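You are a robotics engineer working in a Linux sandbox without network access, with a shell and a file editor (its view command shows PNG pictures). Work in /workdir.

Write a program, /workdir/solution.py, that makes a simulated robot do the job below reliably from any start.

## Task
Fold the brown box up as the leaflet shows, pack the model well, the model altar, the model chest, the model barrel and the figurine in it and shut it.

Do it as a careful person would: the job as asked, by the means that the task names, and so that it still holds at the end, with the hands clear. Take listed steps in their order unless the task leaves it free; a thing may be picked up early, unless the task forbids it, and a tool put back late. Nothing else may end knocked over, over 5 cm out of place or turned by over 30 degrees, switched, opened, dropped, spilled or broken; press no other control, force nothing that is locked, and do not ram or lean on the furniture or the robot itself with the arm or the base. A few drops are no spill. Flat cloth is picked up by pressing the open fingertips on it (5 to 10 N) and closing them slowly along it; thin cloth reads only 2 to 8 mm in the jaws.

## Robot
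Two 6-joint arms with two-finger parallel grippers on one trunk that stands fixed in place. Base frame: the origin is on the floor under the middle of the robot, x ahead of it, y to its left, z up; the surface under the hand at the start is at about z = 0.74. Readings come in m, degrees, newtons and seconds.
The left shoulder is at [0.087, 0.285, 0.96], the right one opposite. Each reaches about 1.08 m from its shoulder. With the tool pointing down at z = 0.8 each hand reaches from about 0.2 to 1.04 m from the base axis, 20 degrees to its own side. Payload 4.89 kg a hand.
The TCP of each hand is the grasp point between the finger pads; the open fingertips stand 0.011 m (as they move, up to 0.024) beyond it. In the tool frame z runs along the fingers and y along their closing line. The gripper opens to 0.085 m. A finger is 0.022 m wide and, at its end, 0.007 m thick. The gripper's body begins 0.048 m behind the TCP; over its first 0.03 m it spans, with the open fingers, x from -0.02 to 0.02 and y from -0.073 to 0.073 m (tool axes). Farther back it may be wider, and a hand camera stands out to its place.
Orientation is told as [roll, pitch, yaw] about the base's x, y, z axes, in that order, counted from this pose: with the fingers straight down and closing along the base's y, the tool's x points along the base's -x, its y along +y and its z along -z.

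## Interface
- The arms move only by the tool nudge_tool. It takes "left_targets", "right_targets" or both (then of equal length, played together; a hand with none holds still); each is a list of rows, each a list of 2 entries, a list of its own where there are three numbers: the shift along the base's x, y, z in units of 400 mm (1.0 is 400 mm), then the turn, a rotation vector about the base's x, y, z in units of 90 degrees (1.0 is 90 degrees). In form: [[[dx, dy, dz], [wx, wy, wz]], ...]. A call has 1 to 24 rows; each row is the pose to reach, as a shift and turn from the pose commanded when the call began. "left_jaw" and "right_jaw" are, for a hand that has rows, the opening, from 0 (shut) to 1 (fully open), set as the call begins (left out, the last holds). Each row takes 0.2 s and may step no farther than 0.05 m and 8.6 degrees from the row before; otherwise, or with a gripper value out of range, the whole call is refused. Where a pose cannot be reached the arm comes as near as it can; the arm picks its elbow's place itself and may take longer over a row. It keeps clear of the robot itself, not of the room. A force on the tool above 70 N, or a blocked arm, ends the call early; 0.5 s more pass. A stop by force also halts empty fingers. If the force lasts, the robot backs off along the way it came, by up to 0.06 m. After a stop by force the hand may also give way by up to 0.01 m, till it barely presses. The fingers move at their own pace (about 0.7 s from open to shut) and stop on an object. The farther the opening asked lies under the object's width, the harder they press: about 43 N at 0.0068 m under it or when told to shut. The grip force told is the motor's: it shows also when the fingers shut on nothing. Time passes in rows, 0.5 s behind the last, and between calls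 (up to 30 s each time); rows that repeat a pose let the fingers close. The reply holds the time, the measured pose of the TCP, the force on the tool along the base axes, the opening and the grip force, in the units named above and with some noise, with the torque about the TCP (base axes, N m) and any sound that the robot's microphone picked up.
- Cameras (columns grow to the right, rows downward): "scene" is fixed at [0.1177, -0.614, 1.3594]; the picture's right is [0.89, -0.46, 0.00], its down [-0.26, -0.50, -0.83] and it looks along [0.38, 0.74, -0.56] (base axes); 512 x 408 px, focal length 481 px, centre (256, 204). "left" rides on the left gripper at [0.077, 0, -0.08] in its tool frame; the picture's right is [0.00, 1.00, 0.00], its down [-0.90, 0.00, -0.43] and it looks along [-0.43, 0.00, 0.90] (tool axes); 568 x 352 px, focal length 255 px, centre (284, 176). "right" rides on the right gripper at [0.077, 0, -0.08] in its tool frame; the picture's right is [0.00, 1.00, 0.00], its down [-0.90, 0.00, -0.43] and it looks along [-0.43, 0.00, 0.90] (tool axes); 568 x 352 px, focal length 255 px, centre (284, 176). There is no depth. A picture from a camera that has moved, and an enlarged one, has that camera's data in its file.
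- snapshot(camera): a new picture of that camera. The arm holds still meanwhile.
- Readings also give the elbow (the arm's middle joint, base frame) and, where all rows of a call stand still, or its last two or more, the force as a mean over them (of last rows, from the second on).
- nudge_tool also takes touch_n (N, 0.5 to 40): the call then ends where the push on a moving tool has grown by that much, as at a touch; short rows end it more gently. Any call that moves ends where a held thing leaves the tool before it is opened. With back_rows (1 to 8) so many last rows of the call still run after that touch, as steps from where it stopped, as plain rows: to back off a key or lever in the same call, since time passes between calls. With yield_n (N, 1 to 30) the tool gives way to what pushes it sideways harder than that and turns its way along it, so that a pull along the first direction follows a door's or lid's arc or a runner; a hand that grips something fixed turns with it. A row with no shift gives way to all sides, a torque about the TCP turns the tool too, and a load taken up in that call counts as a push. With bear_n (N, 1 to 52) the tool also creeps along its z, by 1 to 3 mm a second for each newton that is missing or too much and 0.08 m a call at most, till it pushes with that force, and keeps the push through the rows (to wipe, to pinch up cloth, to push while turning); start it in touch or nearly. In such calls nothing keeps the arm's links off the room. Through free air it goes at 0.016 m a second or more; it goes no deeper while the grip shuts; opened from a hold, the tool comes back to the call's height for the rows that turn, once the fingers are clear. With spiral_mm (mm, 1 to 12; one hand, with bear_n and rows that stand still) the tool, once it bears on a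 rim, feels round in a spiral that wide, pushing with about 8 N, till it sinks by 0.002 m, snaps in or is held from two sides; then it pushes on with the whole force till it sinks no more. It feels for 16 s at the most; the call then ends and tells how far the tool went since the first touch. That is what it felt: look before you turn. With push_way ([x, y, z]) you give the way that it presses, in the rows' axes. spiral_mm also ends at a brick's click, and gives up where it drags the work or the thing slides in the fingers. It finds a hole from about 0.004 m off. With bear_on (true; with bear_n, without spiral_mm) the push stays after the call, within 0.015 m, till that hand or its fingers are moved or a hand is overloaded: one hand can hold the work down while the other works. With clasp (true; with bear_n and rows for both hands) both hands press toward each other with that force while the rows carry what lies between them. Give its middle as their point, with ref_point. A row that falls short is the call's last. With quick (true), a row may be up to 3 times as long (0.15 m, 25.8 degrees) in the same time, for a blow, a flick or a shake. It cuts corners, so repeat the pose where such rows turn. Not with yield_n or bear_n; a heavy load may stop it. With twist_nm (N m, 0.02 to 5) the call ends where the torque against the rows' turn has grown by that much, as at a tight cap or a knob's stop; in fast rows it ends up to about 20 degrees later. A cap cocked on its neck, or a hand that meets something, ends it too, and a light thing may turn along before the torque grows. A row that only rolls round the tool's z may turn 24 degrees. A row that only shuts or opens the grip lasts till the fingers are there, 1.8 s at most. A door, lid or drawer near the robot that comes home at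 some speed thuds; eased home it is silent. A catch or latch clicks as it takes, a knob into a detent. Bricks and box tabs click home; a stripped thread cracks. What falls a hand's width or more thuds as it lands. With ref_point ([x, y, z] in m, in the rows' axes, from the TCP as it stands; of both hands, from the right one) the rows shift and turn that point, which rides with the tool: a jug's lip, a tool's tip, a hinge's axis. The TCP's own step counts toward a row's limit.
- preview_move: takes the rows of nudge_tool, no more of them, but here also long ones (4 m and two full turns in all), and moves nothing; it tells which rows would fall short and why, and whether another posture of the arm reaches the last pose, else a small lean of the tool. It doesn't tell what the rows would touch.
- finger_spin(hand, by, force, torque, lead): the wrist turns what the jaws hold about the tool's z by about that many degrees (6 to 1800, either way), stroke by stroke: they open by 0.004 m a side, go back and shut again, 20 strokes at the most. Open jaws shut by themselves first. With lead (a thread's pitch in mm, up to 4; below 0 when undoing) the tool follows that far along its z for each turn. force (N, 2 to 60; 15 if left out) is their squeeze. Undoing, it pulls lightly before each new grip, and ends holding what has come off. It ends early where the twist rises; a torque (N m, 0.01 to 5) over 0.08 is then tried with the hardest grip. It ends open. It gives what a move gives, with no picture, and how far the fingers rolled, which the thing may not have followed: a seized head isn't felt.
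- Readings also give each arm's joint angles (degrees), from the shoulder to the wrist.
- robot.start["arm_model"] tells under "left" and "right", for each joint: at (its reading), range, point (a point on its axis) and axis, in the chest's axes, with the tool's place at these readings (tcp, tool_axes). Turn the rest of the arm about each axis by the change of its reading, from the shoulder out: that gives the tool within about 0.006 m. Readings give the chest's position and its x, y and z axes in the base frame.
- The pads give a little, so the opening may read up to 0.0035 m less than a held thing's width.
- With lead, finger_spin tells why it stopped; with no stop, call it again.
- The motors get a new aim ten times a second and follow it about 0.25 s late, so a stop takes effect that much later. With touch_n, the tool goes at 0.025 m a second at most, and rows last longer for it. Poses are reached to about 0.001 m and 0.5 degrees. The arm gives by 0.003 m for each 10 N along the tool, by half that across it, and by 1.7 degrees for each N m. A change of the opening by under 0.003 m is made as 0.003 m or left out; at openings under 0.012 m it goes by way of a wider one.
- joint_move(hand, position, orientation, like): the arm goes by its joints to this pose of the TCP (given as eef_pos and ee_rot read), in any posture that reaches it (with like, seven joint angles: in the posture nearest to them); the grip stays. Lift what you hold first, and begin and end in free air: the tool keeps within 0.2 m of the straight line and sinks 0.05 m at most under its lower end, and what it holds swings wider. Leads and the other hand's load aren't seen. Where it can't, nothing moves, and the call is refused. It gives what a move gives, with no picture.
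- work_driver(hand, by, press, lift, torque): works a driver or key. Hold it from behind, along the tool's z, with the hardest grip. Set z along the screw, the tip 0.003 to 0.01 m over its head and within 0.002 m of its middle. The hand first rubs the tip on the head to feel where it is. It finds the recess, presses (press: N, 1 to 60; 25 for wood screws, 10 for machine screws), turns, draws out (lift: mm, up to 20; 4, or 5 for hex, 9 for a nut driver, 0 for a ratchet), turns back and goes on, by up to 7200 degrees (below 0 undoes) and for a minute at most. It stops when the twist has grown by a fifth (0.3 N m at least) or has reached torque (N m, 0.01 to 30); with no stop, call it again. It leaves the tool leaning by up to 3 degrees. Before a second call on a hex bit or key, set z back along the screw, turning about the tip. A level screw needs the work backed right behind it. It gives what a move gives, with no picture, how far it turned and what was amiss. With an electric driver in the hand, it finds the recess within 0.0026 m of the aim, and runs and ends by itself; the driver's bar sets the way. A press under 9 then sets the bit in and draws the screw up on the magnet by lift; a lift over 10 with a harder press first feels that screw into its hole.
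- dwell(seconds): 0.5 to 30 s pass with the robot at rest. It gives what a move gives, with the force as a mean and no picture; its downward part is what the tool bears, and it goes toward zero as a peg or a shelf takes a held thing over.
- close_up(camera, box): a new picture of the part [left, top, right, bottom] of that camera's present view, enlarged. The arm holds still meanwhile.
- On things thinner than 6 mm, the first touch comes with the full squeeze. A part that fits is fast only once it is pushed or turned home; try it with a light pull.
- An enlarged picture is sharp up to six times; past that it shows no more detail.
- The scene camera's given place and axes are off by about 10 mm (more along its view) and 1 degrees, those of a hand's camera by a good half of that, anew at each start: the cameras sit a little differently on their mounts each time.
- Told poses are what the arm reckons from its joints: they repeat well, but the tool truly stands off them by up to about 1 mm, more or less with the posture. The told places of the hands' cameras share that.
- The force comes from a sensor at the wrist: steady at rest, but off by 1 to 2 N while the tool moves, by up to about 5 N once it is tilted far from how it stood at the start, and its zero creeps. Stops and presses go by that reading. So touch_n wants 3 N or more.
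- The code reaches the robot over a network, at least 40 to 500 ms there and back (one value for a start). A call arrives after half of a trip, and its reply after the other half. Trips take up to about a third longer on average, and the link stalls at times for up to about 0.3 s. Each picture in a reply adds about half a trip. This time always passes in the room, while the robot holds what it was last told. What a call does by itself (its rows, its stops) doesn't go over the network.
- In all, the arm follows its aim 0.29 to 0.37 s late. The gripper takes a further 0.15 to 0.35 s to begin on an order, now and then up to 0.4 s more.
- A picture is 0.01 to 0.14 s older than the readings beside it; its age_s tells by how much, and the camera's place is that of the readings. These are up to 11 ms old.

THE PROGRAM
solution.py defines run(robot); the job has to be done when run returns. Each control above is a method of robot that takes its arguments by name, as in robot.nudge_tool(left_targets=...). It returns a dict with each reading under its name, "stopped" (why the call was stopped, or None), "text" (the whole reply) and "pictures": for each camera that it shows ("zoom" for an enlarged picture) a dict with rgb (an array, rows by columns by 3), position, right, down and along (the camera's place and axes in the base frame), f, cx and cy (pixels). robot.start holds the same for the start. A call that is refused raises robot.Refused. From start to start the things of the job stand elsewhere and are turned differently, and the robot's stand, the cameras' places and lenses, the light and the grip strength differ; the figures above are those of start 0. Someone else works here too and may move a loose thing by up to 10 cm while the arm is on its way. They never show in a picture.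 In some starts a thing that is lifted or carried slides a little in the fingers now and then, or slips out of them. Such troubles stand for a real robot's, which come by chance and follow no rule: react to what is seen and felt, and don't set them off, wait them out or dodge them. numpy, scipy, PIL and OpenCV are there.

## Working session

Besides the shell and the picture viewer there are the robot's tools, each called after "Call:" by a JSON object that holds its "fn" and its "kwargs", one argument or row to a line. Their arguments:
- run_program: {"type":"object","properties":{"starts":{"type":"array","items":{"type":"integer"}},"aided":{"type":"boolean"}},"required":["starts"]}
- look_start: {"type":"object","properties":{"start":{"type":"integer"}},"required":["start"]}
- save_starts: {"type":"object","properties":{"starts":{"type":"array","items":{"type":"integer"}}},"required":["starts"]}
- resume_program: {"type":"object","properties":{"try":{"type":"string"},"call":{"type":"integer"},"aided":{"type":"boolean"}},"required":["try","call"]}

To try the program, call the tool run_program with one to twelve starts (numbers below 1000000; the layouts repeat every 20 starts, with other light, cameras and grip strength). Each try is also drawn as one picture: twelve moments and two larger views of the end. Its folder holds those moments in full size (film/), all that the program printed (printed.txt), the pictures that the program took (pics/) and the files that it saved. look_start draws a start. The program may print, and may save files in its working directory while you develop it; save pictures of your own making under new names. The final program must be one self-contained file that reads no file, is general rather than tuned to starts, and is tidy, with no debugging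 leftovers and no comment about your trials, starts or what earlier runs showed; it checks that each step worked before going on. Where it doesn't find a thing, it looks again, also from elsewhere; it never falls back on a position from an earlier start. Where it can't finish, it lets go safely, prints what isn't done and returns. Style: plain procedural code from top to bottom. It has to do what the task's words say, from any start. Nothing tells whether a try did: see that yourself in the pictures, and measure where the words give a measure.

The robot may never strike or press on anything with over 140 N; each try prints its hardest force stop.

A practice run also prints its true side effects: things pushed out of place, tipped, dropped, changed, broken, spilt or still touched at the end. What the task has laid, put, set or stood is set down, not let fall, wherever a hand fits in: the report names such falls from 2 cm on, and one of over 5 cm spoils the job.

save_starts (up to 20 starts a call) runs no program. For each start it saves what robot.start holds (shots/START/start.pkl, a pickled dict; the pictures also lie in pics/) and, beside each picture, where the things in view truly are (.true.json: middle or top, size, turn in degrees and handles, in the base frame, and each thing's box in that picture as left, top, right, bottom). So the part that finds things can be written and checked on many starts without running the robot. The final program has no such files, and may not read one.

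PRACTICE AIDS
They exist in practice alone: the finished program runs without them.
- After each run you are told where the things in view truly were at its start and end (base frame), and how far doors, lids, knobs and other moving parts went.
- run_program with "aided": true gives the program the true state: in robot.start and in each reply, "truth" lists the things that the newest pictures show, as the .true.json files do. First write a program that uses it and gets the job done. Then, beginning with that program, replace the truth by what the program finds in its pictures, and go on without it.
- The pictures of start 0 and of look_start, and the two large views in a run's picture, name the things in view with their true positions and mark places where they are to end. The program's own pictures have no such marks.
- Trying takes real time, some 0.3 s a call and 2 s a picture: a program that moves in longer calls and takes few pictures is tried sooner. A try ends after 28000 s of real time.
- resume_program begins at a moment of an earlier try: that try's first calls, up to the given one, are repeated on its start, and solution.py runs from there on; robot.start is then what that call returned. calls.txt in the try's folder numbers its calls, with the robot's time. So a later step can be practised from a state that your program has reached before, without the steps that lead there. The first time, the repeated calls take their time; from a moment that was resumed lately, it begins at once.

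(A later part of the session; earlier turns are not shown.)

View /tmp/m0.png

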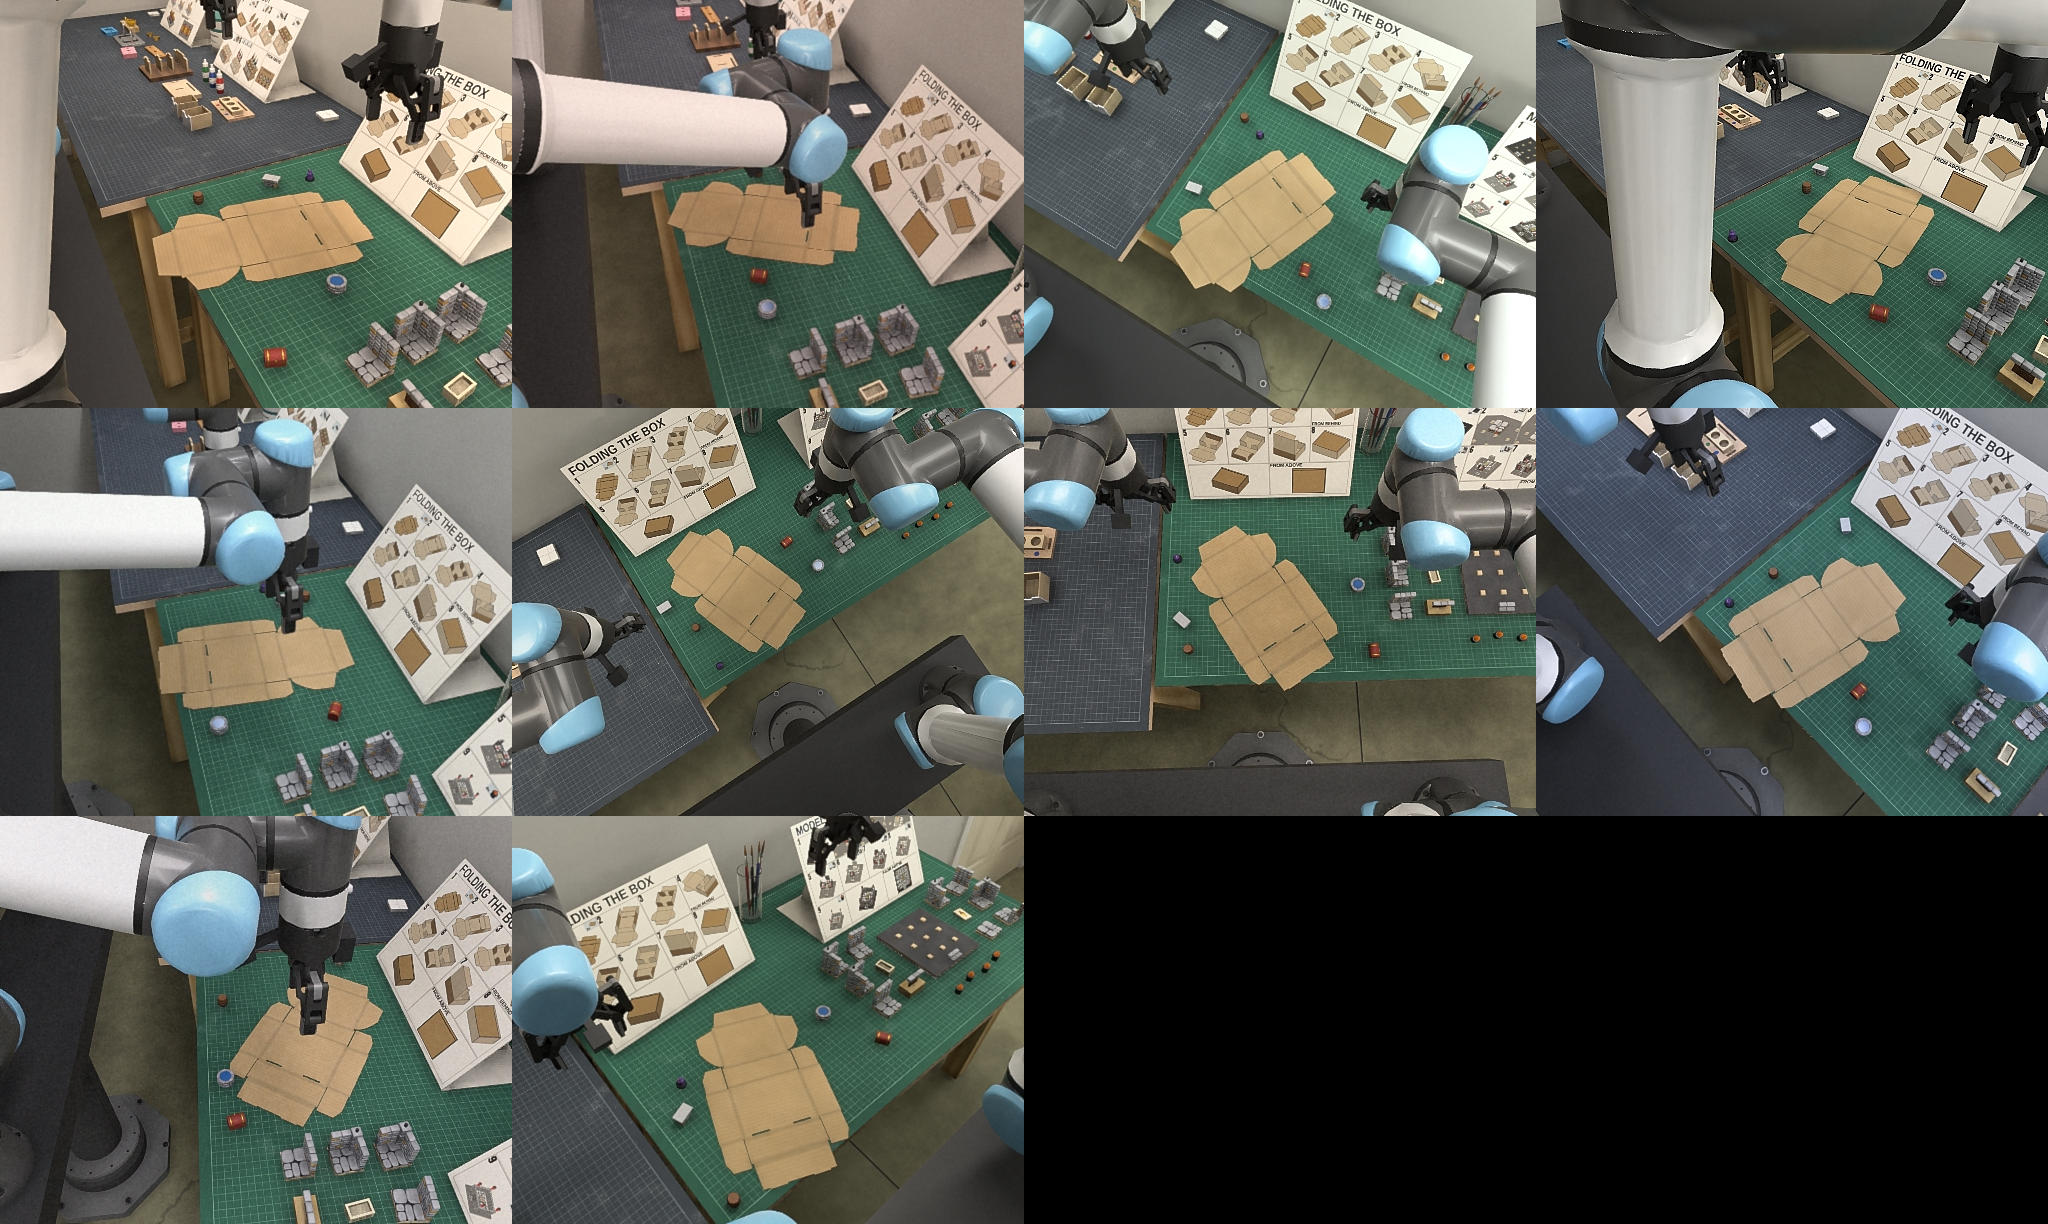

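```bash
cd /workdir; python3 -c "import mujoco; print(mujoco.__version__)"; 
cat > solution.py <<'E'
import numpy as np
from PIL import Image
def run(robot):
    p=robot.start['pictures']['scene']
    for i,b in enumerate([(0,0,200,100),(20,0,110,55),(100,0,190,55),(20,45,110,100),(100,45,190,100)]):
        r=robot.close_up(camera='scene',box=list(b))
        print(r['text'])
    r=robot.preview_move(right_targets=[[[0,0,-0.2],[0,0,0]]])
    print(r['text'])
E
python3 -c "
import pickle
for s in range(20):
    d=pickle.load(open(f'shots/{s}/start.pkl','rb'))
    print(s,d['pictures']['scene']['position'],d['pictures']['scene']['f'],d['pictures']['left']['f'],d['left_eef_pos'],d['left_ee_rot'],d['right_eef_pos'],d['right_ee_rot'],d['chest position'])
"
```

```text
3.10.0
0 [ 0.1177 -0.614   1.3594] 480.7 254.9 [0.5245, 0.3765, 1.0691] [0.1, 0.0, 0.0] [0.5973, -0.1125, 1.0322] [0.0, 0.0, 0.0] [-0.0, -0.0001, 0.9601]
1 [ 0.2932 -0.8253  1.5947] 560.5 254.9 [0.6271, 0.3774, 0.9892] [0.0, 0.0, 0.0] [0.544, -0.1338, 0.9798] [0.0, 0.0, 0.0] [-0.0001, -0.0001, 0.9599]
2 [ 0.296  -0.178   1.6949] 392.4 254.9 [0.5904, 0.3265, 1.0051] [0.0, 0.0, 0.0] [0.5846, -0.2501, 0.9739] [0.0, 0.0, 0.0] [-0.0001, -0.0001, 0.9601]
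3 [-0.0119 -0.5744  1.3975] 455.3 254.9 [0.5769, 0.1801, 0.9758] [0.0, 0.0, 0.0] [0.6208, -0.3425, 1.0482] [0.0, 0.0, 0.0] [-0.0001, -0.0001, 0.96]
4 [ 0.3538 -0.9065  1.6337] 560.5 254.9 [0.5894, 0.226, 0.9766] [0.0, -0.1, 0.0] [0.5742, -0.2565, 1.0574] [0.0, 0.0, -0.1] [-0.0001, 0.0001, 0.9599]
5 [ 0.4195 -0.0543  1.7298] 337.4 254.9 [0.5992, 0.1825, 1.0192] [0.0, 0.1, 0.0] [0.6147, -0.3317, 1.0597] [0.0, -0.1, 0.0] [-0.0, 0.0001, 0.96]
6 [ 0.2504 -0.0782  1.7352] 416.8 254.9 [0.6645, 0.1725, 1.0026] [0.0, 0.1, 0.1] [0.5931, -0.2809, 1.0089] [0.0, 0.0, 0.0] [0.0, -0.0, 0.9602]
7 [ 0.255  -0.1343  1.6845] 440.1 254.9 [0.4812, 0.3577, 1.0629] [0.0, 0.0, 0.0] [0.6203, -0.1722, 1.0029] [0.0, -0.1, 0.0] [-0.0001, -0.0, 0.9599]
8 [ 0.4603 -0.7547  1.4653] 435.2 254.9 [0.5559, 0.0726, 1.0304] [-0.1, 0.0, 0.0] [0.5697, -0.3365, 1.0408] [0.0, -0.1, 0.1] [0.0, 0.0, 0.9599]
9 [0.0963 0.2415 1.5855] 472.7 254.9 [0.5689, 0.181, 1.0321] [0.0, 0.0, 0.0] [0.6611, -0.4202, 1.0389] [0.0, 0.0, 0.0] [-0.0001, 0.0001, 0.96]
10 [ 0.2162 -0.1442  1.7263] 446.4 254.9 [0.5521, 0.0957, 1.0763] [0.0, 0.0, 0.0] [0.6438, -0.3939, 1.0314] [0.0, 0.0, -0.1] [-0.0002, 0.0001, 0.96]
11 [0.1185 0.2221 1.9936] 560.5 254.9 [0.5677, 0.2812, 1.0012] [-0.1, 0.1, 0.0] [0.5472, -0.1197, 1.0505] [-0.2, 0.0, 0.1] [0.0001, -0.0001, 0.9599]
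12 [-0.1119  0.8777  1.4796] 560.5 254.9 [0.5449, 0.2413, 1.0381] [0.0, 0.0, 0.0] [0.5267, -0.1918, 1.0708] [0.2, 0.3, 0.0] [-0.0001, -0.0, 0.9601]
13 [ 0.1093 -0.8245  1.541 ] 560.5 254.9 [0.5586, 0.5094, 0.9787] [0.0, 0.0, 0.0] [0.5598, -0.0237, 0.9914] [0.0, 0.0, 0.0] [0.0001, -0.0, 0.9598]
14 [0.1325 0.7018 1.3202] 505.4 254.9 [0.6239, 0.3114, 1.0751] [0.0, 0.0, 0.0] [0.6199, -0.1875, 1.0205] [0.0, 0.0, 0.0] [0.0002, 0.0001, 0.96]
15 [0.2655 0.0734 1.7131] 467.2 254.9 [0.7008, 0.2911, 0.981] [0.0, 0.0, 0.0] [0.5809, -0.2702, 1.0382] [0.0, 0.0, -0.1] [0.0001, -0.0, 0.9601]
16 [0.1703 0.3138 1.5877] 487.4 254.9 [0.5668, 0.2316, 1.0509] [-0.1, -0.1, 0.1] [0.6361, -0.4002, 0.9828] [0.0, 0.0, -0.1] [0.0001, -0.0001, 0.9599]
17 [0.369  0.7832 1.3533] 437.9 254.9 [0.5006, 0.3764, 1.0646] [0.0, 0.0, -0.1] [0.5273, -0.1889, 1.0645] [0.2, 0.1, 0.0] [0.0, -0.0, 0.9599]
18 [ 0.2871 -0.4761  1.3912] 560.5 254.9 [0.5405, 0.3122, 1.041] [0.0, 0.0, 0.0] [0.5412, -0.1458, 1.0789] [0.0, 0.0, 0.0] [-0.0001, -0.0001, 0.96]
19 [ 0.2756 -0.7287  1.2915] 469.4 254.9 [0.5434, 0.1381, 1.01] [0.0, 0.0, 0.1] [0.6312, -0.287, 1.0778] [0.0, 0.0, 0.1] [0.0001, 0.0001, 0.96]
```

View /tmp/m1.png

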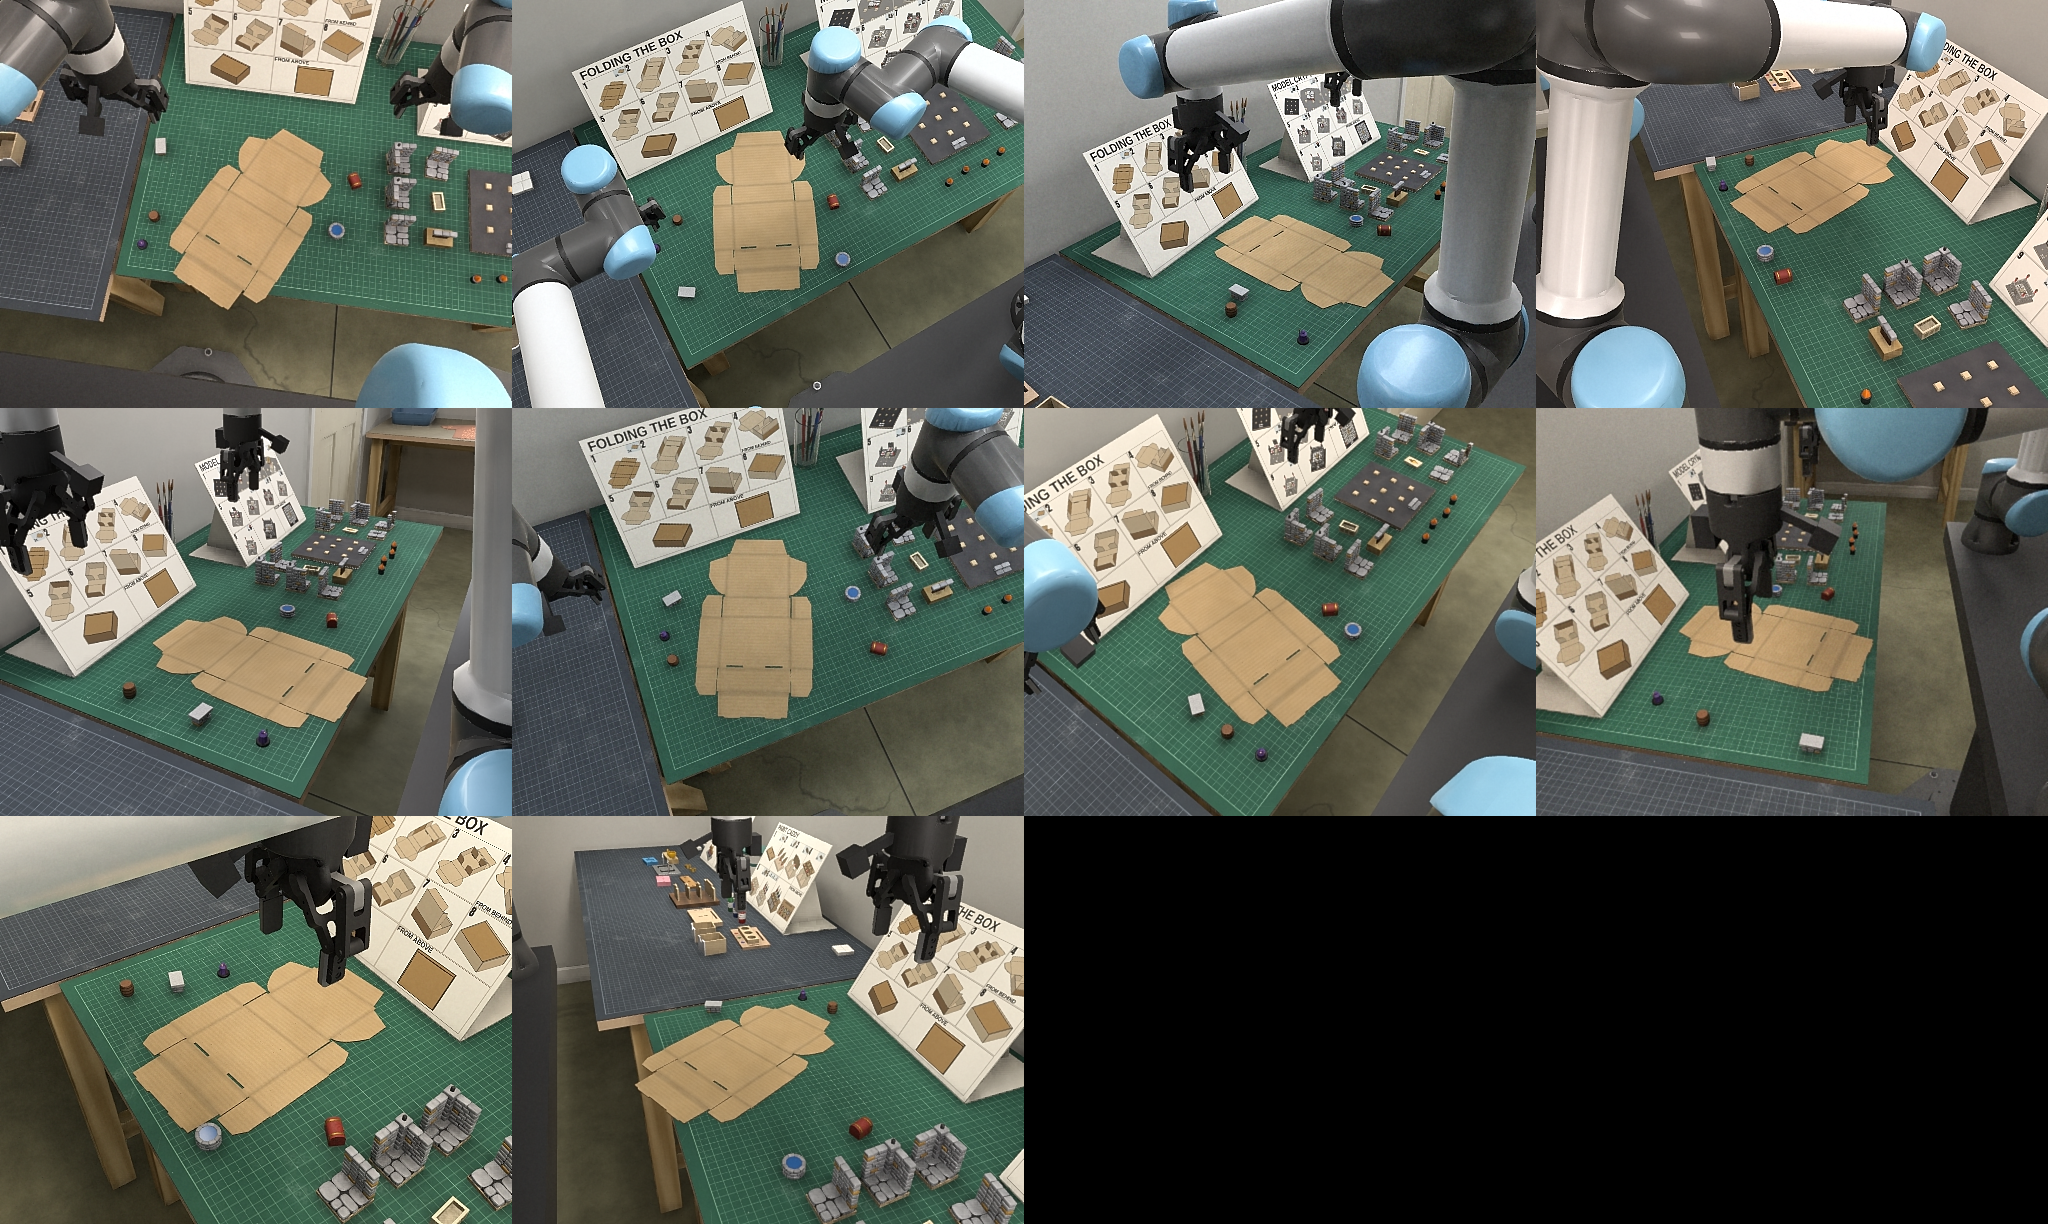

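```bash
cd /workdir; 
cat > solution.py <<'E'
import numpy as np
from PIL import Image
from scipy.spatial.transform import Rotation as Rot
def run(robot):
    st=robot.start
    def go(hand,r,p,rv=(0,0,0)):
        d=np.array(p)-np.array(r[hand+'_eef_pos']); rv=np.array(rv,float)
        n=int(max(np.linalg.norm(d)/0.045,np.linalg.norm(rv)/8,1))+1
        rows=[[list(d*(i+1)/n/0.4),list(rv*(i+1)/n/90)] for i in range(n)]
        return robot.nudge_tool(**{hand+'_targets':rows})
    r=go('right',st,(0.60,-0.03,1.0),(0,-25,0))
    print(r['text'], list(r['pictures']))
    r=robot.snapshot(camera='right')
    for b in [(140,130,430,310)]:
        r2=robot.close_up(camera='right',box=list(b))
    r=go('right',r,(0.62,-0.03,1.05),(0,25,0))
    r=robot.snapshot(camera='right')
    r=go('right',r,(0.62,-0.3,1.05))
    for b in [(65,10,180,100),(175,0,290,90),(70,70,185,160),(175,55,290,145)]:
        r2=robot.close_up(camera='scene',box=list(b))
        print(r2['text'])
    r=robot.preview_move(right_targets=[[[0,0,-0.2],[0,0,0]]])
    print(r['text']); print(r.keys())
E
```

```text
(no output)
```

Call:
{"fn": "run_program", "kwargs": {
  "starts": [15],
  "aided": true
}}

```text
start 15: the program crashed; ended at 3 s after 3 calls; force stops 0; side effects: none; picture: runs/002_start15/film.png
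truly, at the start (base frame, m): brown box middle [0.607, -0.003, 0.741], turned -113.0 degrees; model well middle [0.632, -0.248, 0.749], turned -12.0 degrees; brown box inside top [0.608, -0.004, 0.742], turned -113.0 degrees; model altar middle [0.768, 0.135, 0.75], turned 102.0 degrees; model chest middle [0.494, -0.245, 0.751], turned 53.0 degrees; model barrel middle [0.63, 0.175, 0.752], turned 55.0 degrees; figurine middle [0.694, 0.178, 0.753], turned 172.0 degrees; crypt wall tile middle [0.565, -0.335, 0.771], turned -87.0 degrees; crypt corner tile middle [0.65, -0.335, 0.777], turned -86.0 degrees; model plank door middle [0.565, -0.425, 0.769], turned -90.0 degrees; brown box left side middle [0.645, 0.09, 0.741], turned to -0.0 degrees (shut 90.0, open 0.0); crypt corner tile middle [0.735, -0.335, 0.777], turned -84.0 degrees; brown box left front ear middle [0.565, 0.123, 0.741], turned to -0.0 degrees (shut 90.0, open 0.0); door holder middle [0.565, -0.425, 0.751], turned -90.0 degrees; brown box left back ear middle [0.723, 0.057, 0.741], turned to 0.0 degrees (shut 90.0, open 0.0); brown box right back ear middle [0.646, -0.128, 0.741], turned to 0.0 degrees (shut 90.0, open 0.0)
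truly, at the end (base frame, m): brown box middle [0.607, -0.003, 0.741], turned -113.0 degrees; model well middle [0.632, -0.248, 0.749], turned -12.0 degrees; brown box inside top [0.608, -0.004, 0.742], turned -113.0 degrees; model altar middle [0.768, 0.135, 0.75], turned 102.0 degrees; model barrel middle [0.63, 0.175, 0.752], turned 55.0 degrees; figurine middle [0.694, 0.178, 0.753], turned 172.0 degrees; brown box right side middle [0.568, -0.096, 0.741], turned to -0.0 degrees (shut 90.0, open 0.0); brown box back wall middle [0.685, -0.036, 0.741], turned to -0.0 degrees (shut 90.0, open 0.0); brown box front wall middle [0.528, 0.03, 0.741], turned to -0.0 degrees (shut 90.0, open 0.0); brown box right back ear middle [0.646, -0.128, 0.741], turned to 0.0 degrees (shut 90.0, open 0.0); brown box right front ear middle [0.488, -0.062, 0.741], turned to -0.0 degrees (shut 90.0, open 0.0); brown box wall top middle [0.503, 0.04, 0.741], turned to -0.0 degrees (shut 90.0, open 0.0); brown box left side middle [0.645, 0.09, 0.741], turned to -0.0 degrees (shut 90.0, open 0.0); brown box inner wall middle [0.478, 0.05, 0.741], turned to -0.0 degrees (shut 90.0, open 0.0); brown box left back ear middle [0.723, 0.057, 0.741], turned to 0.0 degrees (shut 90.0, open 0.0); brown box left front ear middle [0.565, 0.123, 0.741], turned to -0.0 degrees (shut 90.0, open 0.0)
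truly, parts that move: brown box left side turns from 90 (shut) to 0 (open) degrees: -0 at the start, -0 to -0 on the way, -0 at the end; brown box left front ear turns from 90 (shut) to 0 (open) degrees: -0 at the start, -0 to -0 on the way, -0 at the end; brown box left back ear turns from 90 (shut) to 0 (open) degrees: 0 at the start, 0 to 0 on the way, 0 at the end; brown box right back ear turns from 90 (shut) to 0 (open) degrees: 0 at the start, 0 to 0 on the way, 0 at the end; brown box right side turns from 90 (shut) to 0 (open) degrees: -0 at the start, -0 to -0 on the way, -0 at the end; brown box back wall turns from 90 (shut) to 0 (open) degrees: -0 at the start, -0 to -0 on the way, -0 at the end; brown box front wall turns from 90 (shut) to 0 (open) degrees: -0 at the start, -0 to -0 on the way, -0 at the end; brown box right front ear turns from 90 (shut) to 0 (open) degrees: -0 at the start, -0 to -0 on the way, -0 at the end
time: 1.9
left_eef_pos: [0.7007, 0.291, 0.9811]
left_ee_rot: [0.0, 0.0, 0.0]
left_force: [0.1, 0.1, -0.2]
left_moment: [-0.01, 0.02, -0.01]
left_opening: 0.0851
left_gripper_force: 0.2
left_joint angles: [-0.4, 23.4, 0.0, 85.5, 108.9, 90.0, -0.4]
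left_elbow: [0.229, 0.414, 1.3499]
right_eef_pos: [0.6002, -0.0299, 1.0002]
right_ee_rot: [0.0, -24.8, 0.0]
right_force: [0.9, 0.3, 0.5]
right_moment: [-0.05, 0.13, -0.03]
right_opening: 0.0851
right_gripper_force: 0.2
right_joint angles: [28.5, 18.1, 0.0, 99.6, 139.8, 101.6, 26.2]
right_elbow: [0.1726, -0.3511, 1.3641]
right joints allow a turn about the tool's z of: [140.0, -200.0]
chest position: [0.0, -0.0001, 0.9601]
chest axes: [[1.0, 0.0001, 0.0001], [-0.0001, 1.0, 0.0001], [-0.0001, -0.0001, 1.0]] []
Traceback (most recent call last):
  File "solution.py", line 16, in run
    r=go('right',r,(0.62,-0.03,1.05),(0,25,0))
  File "solution.py", line 7, in go
    d=np.array(p)-np.array(r[hand+'_eef_pos']); rv=np.array(rv,float)
                           ~^^^^^^^^^^^^^^^^^
KeyError: 'right_eef_pos'
```

```bash
cd /workdir; ls -R runs/002_start15; cat runs/002_start15/calls.txt
cat > solution.py <<'E'
import numpy as np
from PIL import Image
from scipy.spatial.transform import Rotation as Rot
def run(robot):
    st=robot.start
    def go(hand,r,p,rv=(0,0,0)):
        d=np.array(p)-np.array(r[hand+'_eef_pos']); rv=np.array(rv,float)
        n=int(max(np.linalg.norm(d)/0.045,np.linalg.norm(rv)/8,1))+1
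        rows=[[list(d*(i+1)/n/0.4),list(rv*(i+1)/n/90)] for i in range(n)]
        return robot.nudge_tool(**{hand+'_targets':rows})
    r=go('right',st,(0.60,-0.03,1.0),(0,25,0))
    print(r.keys(), r.get('truth'))
    s=robot.snapshot(camera='right')
    print(s.keys(), s['text'], s.get('truth'))
    r=go('right',r,(0.70,-0.0,1.0),(0,-60,0))
    s=robot.snapshot(camera='right')
    for b in [(140,0,430,180)]:
        r2=robot.close_up(camera='right',box=list(b))
    r=go('right',r,(0.62,-0.3,1.05),(0,35,0))
    for b in [(65,10,180,100),(175,0,290,90),(70,70,185,160),(175,55,290,145)]:
        r2=robot.close_up(camera='scene',box=list(b))
        print(r2['text'])
    r=robot.preview_move(right_targets=[[[0,0,-0.2],[0,0,0]]])
    print(r['text']); print(r.keys())
E
```

```text
runs/002_start15:
calls.txt
film
film.png
pics
printed.txt
solution.py

runs/002_start15/film:
00_0s.png
01_0s.png
02_0s.png
03_0s.png
04_0s.png
05_0s.png
06_3s.png
07_3s.png
08_3s.png
09_3s.png
10_3s.png
11_3s.png

runs/002_start15/pics:
000_left.json
000_left.png
000_right.json
000_right.png
000_scene.json
000_scene.png
002_right.json
002_right.png
003_zoom.json
003_zoom.png
1 1.9 s nudge_tool
2 2.2 s snapshot
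3 2.5 s close_up
```

Call:
{"fn": "run_program", "kwargs": {
  "starts": [15],
  "aided": true
}}

```text
start 15: the program ran to its end; ended at 9 s after 11 calls; force stops 0; side effects: none; picture: runs/003_start15/film.png
truly, at the start (base frame, m): brown box middle [0.607, -0.003, 0.741], turned -113.0 degrees; model well middle [0.632, -0.248, 0.749], turned -12.0 degrees; brown box inside top [0.608, -0.004, 0.742], turned -113.0 degrees; model altar middle [0.768, 0.135, 0.75], turned 102.0 degrees; model chest middle [0.494, -0.245, 0.751], turned 53.0 degrees; model barrel middle [0.63, 0.175, 0.752], turned 55.0 degrees; figurine middle [0.694, 0.178, 0.753], turned 172.0 degrees; crypt wall tile middle [0.565, -0.335, 0.771], turned -87.0 degrees; crypt corner tile middle [0.65, -0.335, 0.777], turned -86.0 degrees; model plank door middle [0.565, -0.425, 0.769], turned -90.0 degrees; brown box left side middle [0.645, 0.09, 0.741], turned to -0.0 degrees (shut 90.0, open 0.0); crypt corner tile middle [0.735, -0.335, 0.777], turned -84.0 degrees; brown box left front ear middle [0.565, 0.123, 0.741], turned to -0.0 degrees (shut 90.0, open 0.0); door holder middle [0.565, -0.425, 0.751], turned -90.0 degrees; brown box left back ear middle [0.723, 0.057, 0.741], turned to 0.0 degrees (shut 90.0, open 0.0); brown box right back ear middle [0.646, -0.128, 0.741], turned to 0.0 degrees (shut 90.0, open 0.0)
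truly, at the end (base frame, m): brown box middle [0.607, -0.003, 0.741], turned -113.0 degrees; model well middle [0.632, -0.248, 0.749], turned -12.0 degrees; brown box inside top [0.608, -0.004, 0.742], turned -113.0 degrees; model altar middle [0.768, 0.135, 0.75], turned 102.0 degrees; model chest middle [0.494, -0.245, 0.751], turned 53.0 degrees; model barrel middle [0.63, 0.175, 0.752], turned 55.0 degrees; figurine middle [0.694, 0.178, 0.753], turned 172.0 degrees; crypt corner tile middle [0.65, -0.335, 0.777], turned -86.0 degrees; crypt wall tile middle [0.565, -0.335, 0.771], turned -87.0 degrees; model plank door middle [0.565, -0.425, 0.769], turned -90.0 degrees; crypt corner tile middle [0.735, -0.335, 0.777], turned -84.0 degrees; brown box left side middle [0.645, 0.09, 0.741], turned to -0.0 degrees (shut 90.0, open 0.0); brown box left front ear middle [0.565, 0.123, 0.741], turned to -0.0 degrees (shut 90.0, open 0.0); model tomb middle [0.65, -0.425, 0.749], turned -82.0 degrees; door holder middle [0.565, -0.425, 0.751], turned -90.0 degrees; brown box left back ear middle [0.723, 0.057, 0.741], turned to 0.0 degrees (shut 90.0, open 0.0)
truly, parts that move: brown box left side turns from 90 (shut) to 0 (open) degrees: -0 at the start, -0 to -0 on the way, -0 at the end; brown box left front ear turns from 90 (shut) to 0 (open) degrees: -0 at the start, -0 to -0 on the way, -0 at the end; brown box left back ear turns from 90 (shut) to 0 (open) degrees: 0 at the start, 0 to 0 on the way, 0 at the end; brown box right back ear turns from 90 (shut) to 0 (open) degrees: 0 at the start, 0 to 0 on the way, 0 at the end; brown box right side turns from 90 (shut) to 0 (open) degrees: -0 at the start, -0 to -0 on the way, -0 at the end; brown box back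 wall turns from 90 (shut) to 0 (open) degrees: -0 at the start, -0 to -0 on the way, -0 at the end; brown box front wall turns from 90 (shut) to 0 (open) degrees: -0 at the start, -0 to -0 on the way, -0 at the end; brown box right front ear turns from 90 (shut) to 0 (open) degrees: -0 at the start, -0 to -0 on the way, -0 at the end
l chest', 'centre': [0.494, -0.245, 0.751], 'size': [0.032, 0.022, 0.022], 'yaw': 53.0, 'tilt': 0, 'foot_top_z': [0.74, 0.762]}, {'name': 'model barrel', 'centre': [0.63, 0.175, 0.752], 'size': [0.024, 0.024, 0.024], 'yaw': 55.0, 'tilt': 0, 'foot_top_z': [0.74, 0.764]}, {'name': 'figurine', 'centre': [0.694, 0.178, 0.753], 'size': [0.023, 0.023, 0.026], 'yaw': 172.0, 'tilt': 0, 'foot_top_z': [0.74, 0.766]}, {'name': 'brown box right side', 'centre': [0.568, -0.096, 0.741], 'moves': 'turns', 'axis': [-0.92, 0.39, 0.0], 'pivot': [0.577, -0.074, 0.741], 'now': -0.0, 'shut_open': [90.0, 0.0]}, {'name': 'brown box back wall', 'centre': [0.685, -0.036, 0.741], 'moves': 'turns', 'axis': [-0.39, -0.92, 0.0], 'pivot': [0.662, -0.027, 0.741], 'now': -0.0, 'shut_open': [90.0, 0.0]}, {'name': 'brown box front wall', 'centre': [0.528, 0.03, 0.741], 'moves': 'turns', 'axis': [0.39, 0.92, 0.0], 'pivot': [0.551, 0.02, 0.741], 'now': -0.0, 'shut_open': [90.0, 0.0]}, {'name': 'brown box right back ear', 'centre': [0.646, -0.128, 0.741], 'handles': [[0.666, -0.132, 0.741]], 'moves': 'turns', 'axis': [-0.39, -0.92, 0.0], 'pivot': [0.621, -0.119, 0.741], 'now': 0.0, 'shut_open': [90.0, 0.0]}, {'name': 'brown box right front ear', 'centre': [0.488, -0.062, 0.741], 'handles': [[0.468, -0.05, 0.741]], 'moves': 'turns', 'axis': [0.39, 0.92, 0.0], 'pivot': [0.514, -0.074, 0.741], 'now': -0.0, 'shut_open': [90.0, 0.0]}, {'name': 'brown box wall top', 'centre': [0.503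, 0.04, 0.741], 'moves': 'turns', 'axis': [0.39, 0.92, 0.0], 'pivot': [0.506, 0.039, 0.741], 'now': -0.0, 'shut_open': [90.0, 0.0]}, {'name': 'brown box left side', 'centre': [0.645, 0.09, 0.741], 'moves': 'turns', 'axis': [0.92, -0.39, 0.0], 'pivot': [0.636, 0.067, 0.741], 'now': -0.0, 'shut_open': [90.0, 0.0]}, {'name': 'brown box inner wall', 'centre': [0.478, 0.05, 0.741], 'handles': [[0.464, 0.056, 0.741]], 'moves': 'turns', 'axis': [0.39, 0.92, 0.0], 'pivot': [0.5, 0.041, 0.741], 'now': -0.0, 'shut_open': [90.0, 0.0]}, {'name': 'brown box left back ear', 'centre': [0.723, 0.057, 0.741], 'handles': [[0.738, 0.04, 0.741]], 'moves': 'turns', 'axis': [-0.39, -0.92, 0.0], 'pivot': [0.699, 0.068, 0.741], 'now': 0.0, 'shut_open': [90.0, 0.0]}]
4.45 times; it has an f, cx and cy of its own
4.45 times; it has an f, cx and cy of its own
4.45 times; it has an f, cx and cy of its own
4.45 times; it has an f, cx and cy of its own
every row is in reach
dict_keys(['stopped', 'text', 'every row is in reach', 'truth', 'pictures'])
```

```bash
cd /workdir; ls runs/003_start15/pics; python3 -c "
from PIL import Image
import glob
fs=sorted(glob.glob('runs/003_start15/pics/*zoom.png'))
for f in fs: print(f,Image.open(f).size)
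W=Image.new('RGB',(1024,820))
for i,f in enumerate(fs[1:]): W.paste(Image.open(f),((i%2)*512,(i//2)*410))
W=W.resize((1536,1230),Image.LANCZOS)
W.save('/tmp/a.png')
Image.open(fs[0]).resize((1400,870),Image.LANCZOS).save('/tmp/b.png')
"
```

```text
000_left.json
000_left.png
000_right.json
000_right.png
000_scene.json
000_scene.png
002_right.json
002_right.png
004_right.json
004_right.png
005_zoom.json
005_zoom.png
008_zoom.json
008_zoom.png
009_zoom.json
009_zoom.png
010_zoom.json
010_zoom.png
011_zoom.json
011_zoom.png
runs/003_start15/pics/005_zoom.png (568, 352)
runs/003_start15/pics/008_zoom.png (512, 408)
runs/003_start15/pics/009_zoom.png (512, 408)
runs/003_start15/pics/010_zoom.png (512, 408)
runs/003_start15/pics/011_zoom.png (512, 408)
```

View /tmp/a.png

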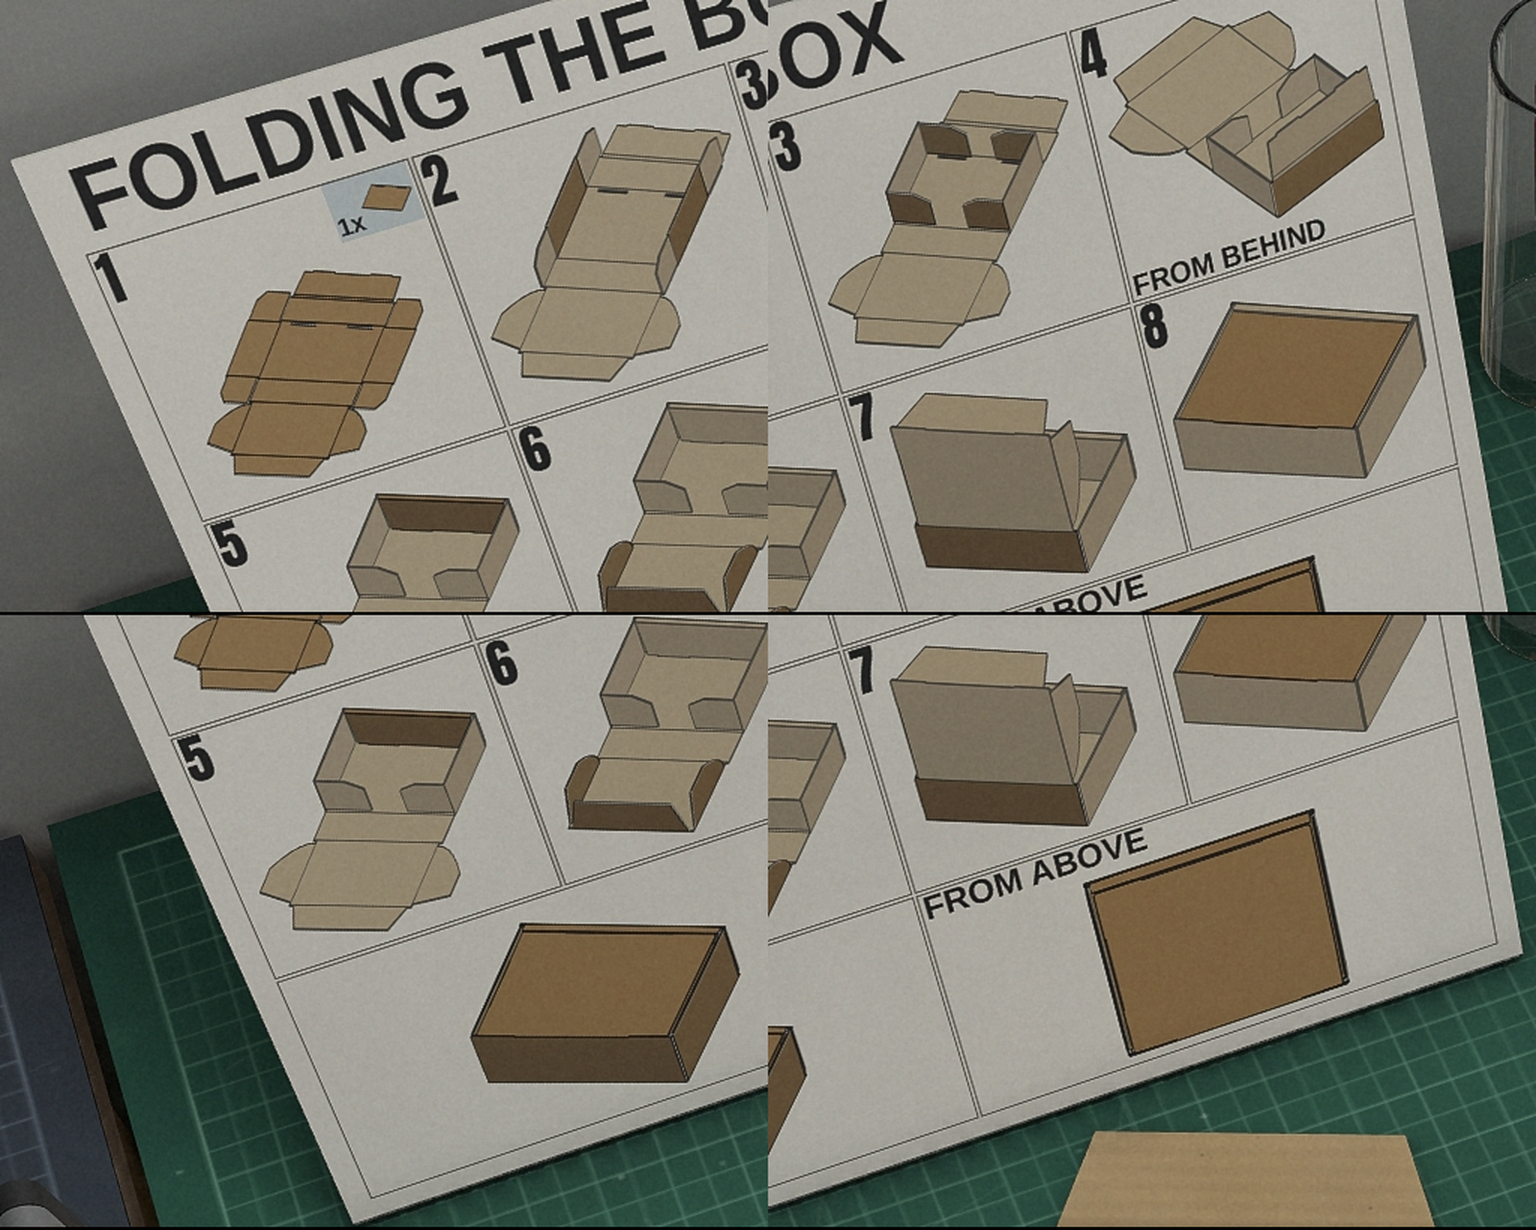

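View /tmp/b.png

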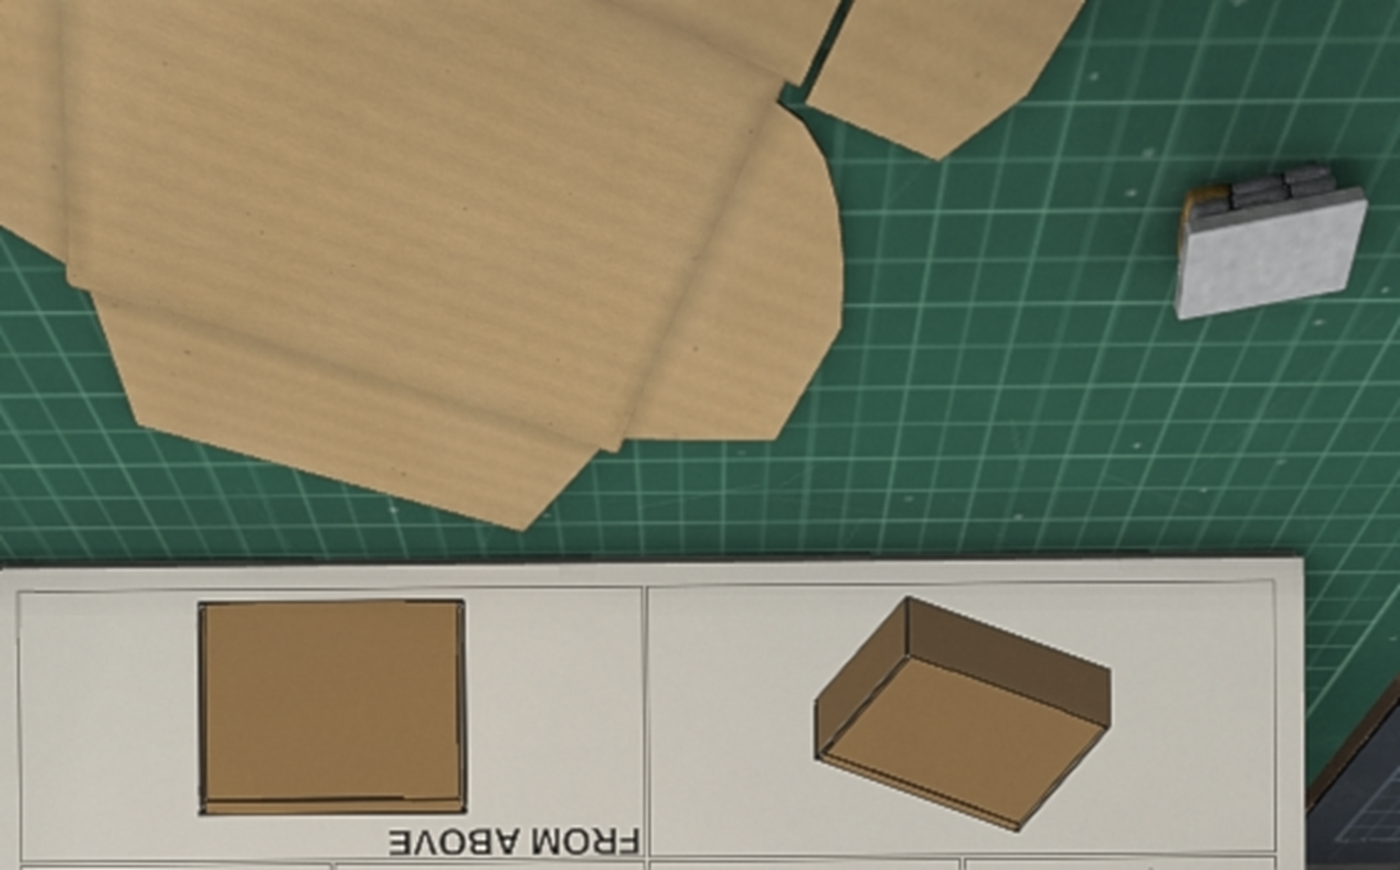

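```bash
cd /workdir; cat > /tmp/geo.py <<'E'
import json,glob,numpy as np
from collections import defaultdict
D=defaultdict(list)
for s in range(20):
    T={}
    for c in ['scene','right','left']:
        for t in json.load(open(f'shots/{s}/pics/000_{c}.true.json'))['things']:
            T.setdefault(t['name'],t)
    b=T['brown box']; a=np.radians(b['yaw']); R=np.array([[np.cos(a),-np.sin(a),0],[np.sin(a),np.cos(a),0],[0,0,1]]); c=np.array(b['centre'])
    for n,t in T.items():
        if 'pivot' in t:
            h=t.get('handles',[[np.nan]*3])[0]
            D[n].append(np.r_[(np.array(t['pivot'])-c)@R*1000,(np.array(t['centre'])-c)@R*1000,np.array(t['axis'])@R,(np.array(h)-c)@R*1000,t['shut_open']])
        if n=='brown box inside': D[n].append((np.array(t['top'])-c)@R*1000)
np.set_printoptions(precision=1,suppress=True,linewidth=200)
for n in sorted(D): print(n.ljust(28),len(D[n]),np.mean(D[n],0))
E
python3 /tmp/geo.py
cat > solution.py <<'E'
import numpy as np
from PIL import Image
from scipy.spatial.transform import Rotation as Rot
def run(robot):
    st=robot.start
    def go(hand,r,p,rv=(0,0,0),**k):
        d=np.array(p)-np.array(r[hand+'_eef_pos']); rv=np.array(rv,float)
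        n=int(max(np.linalg.norm(d)/0.045,np.linalg.norm(rv)/8,1))+1
        rows=[[list(d*(i+1)/n/0.4),list(rv*(i+1)/n/90)] for i in range(n)]
        return robot.nudge_tool(**{hand+'_targets':rows},**k)
    r=go('right',st,(0.56,-0.0,1.0),(0,25,0))
    s=robot.snapshot(camera='right')
    for x in (100,284):
        for y in (30,130,230):
            robot.close_up(camera='right',box=[x,y,x+184,y+114])
    r=go('right',r,(0.70,-0.05,0.95))
    s=robot.snapshot(camera='right')
    for x in (100,284):
        for y in (30,130):
            robot.close_up(camera='right',box=[x,y,x+184,y+114])
    r=go('right',r,(0.6,-0.2,0.9),(0,-25,0))
    r=go('left',r,(0.6,0.1,0.95),(-60,0,0),left_jaw=0.3)
    r=go('left',r,(0.6,0.1,0.95),(0,0,0))
    print(r['text'])
E
```

```text
brown box back wall          2 [-0.1 60.6  0.  -0.4 85.   0.   1.   0.   0.   nan  nan  nan 90.   0. ]
brown box front wall         3 [  0.1 -60.6   0.    0.  -85.3   0.   -1.   -0.    0.    nan   nan   nan  90.    0. ]
brown box inner wall         2 [  -0.  -114.5    0.     0.  -138.7    0.    -1.    -0.     0.    -0.  -154.8    0.    90.     0. ]
brown box inside             20 [0.1 1.5 1. ]
brown box left back ear      10 [-101.2   57.4    0.  -100.4   84.     0.     1.     0.     0.   -90.6  104.3    0.    90.     0. ]
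brown box left front ear     7 [-100.8  -57.8    0.  -100.3  -86.9    0.    -1.    -0.     0.   -90.2 -109.8    0.    90.     0. ]
brown box left lid wing      5 [ -71.8  165.5    0.   -90.3  168.2    0.    -0.     1.     0.  -105.1  179.9    0.    90.     0. ]
brown box left side          12 [ -76.1   -0.3    0.  -100.6   -0.2    0.    -0.     1.     0.     nan    nan    nan   90.     0. ]
brown box lid                3 [ -0.  109.    0.    0.2 165.3   0.    1.    0.    0.    nan   nan   nan  90.    0. ]
brown box lid flap           3 [  0.1 221.6   0.    0.2 241.3   0.    1.    0.    0.   -0.  254.4   0.   90.    0. ]
brown box right back ear     10 [101.2  57.9   0.  100.3  84.6   0.    1.    0.    0.   96.1 104.6   0.   90.    0. ]
brown box right front ear    9 [ 101.2  -58.1    0.   100.3  -87.2    0.    -1.    -0.     0.    96.1 -110.     0.    90.     0. ]
brown box right lid wing     8 [ 72.2 165.7   0.   90.  168.5   0.    0.   -1.    0.  105.1 180.2   0.   90.    0. ]
brown box right side         10 [ 76.3  -0.2   0.  100.7  -0.2   0.    0.   -1.    0.    nan   nan   nan  90.    0. ]
brown box wall top           2 [   0.1 -109.5    0.     0.1 -112.2    0.    -1.    -0.     0.     nan    nan    nan   90.     0. ]
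```

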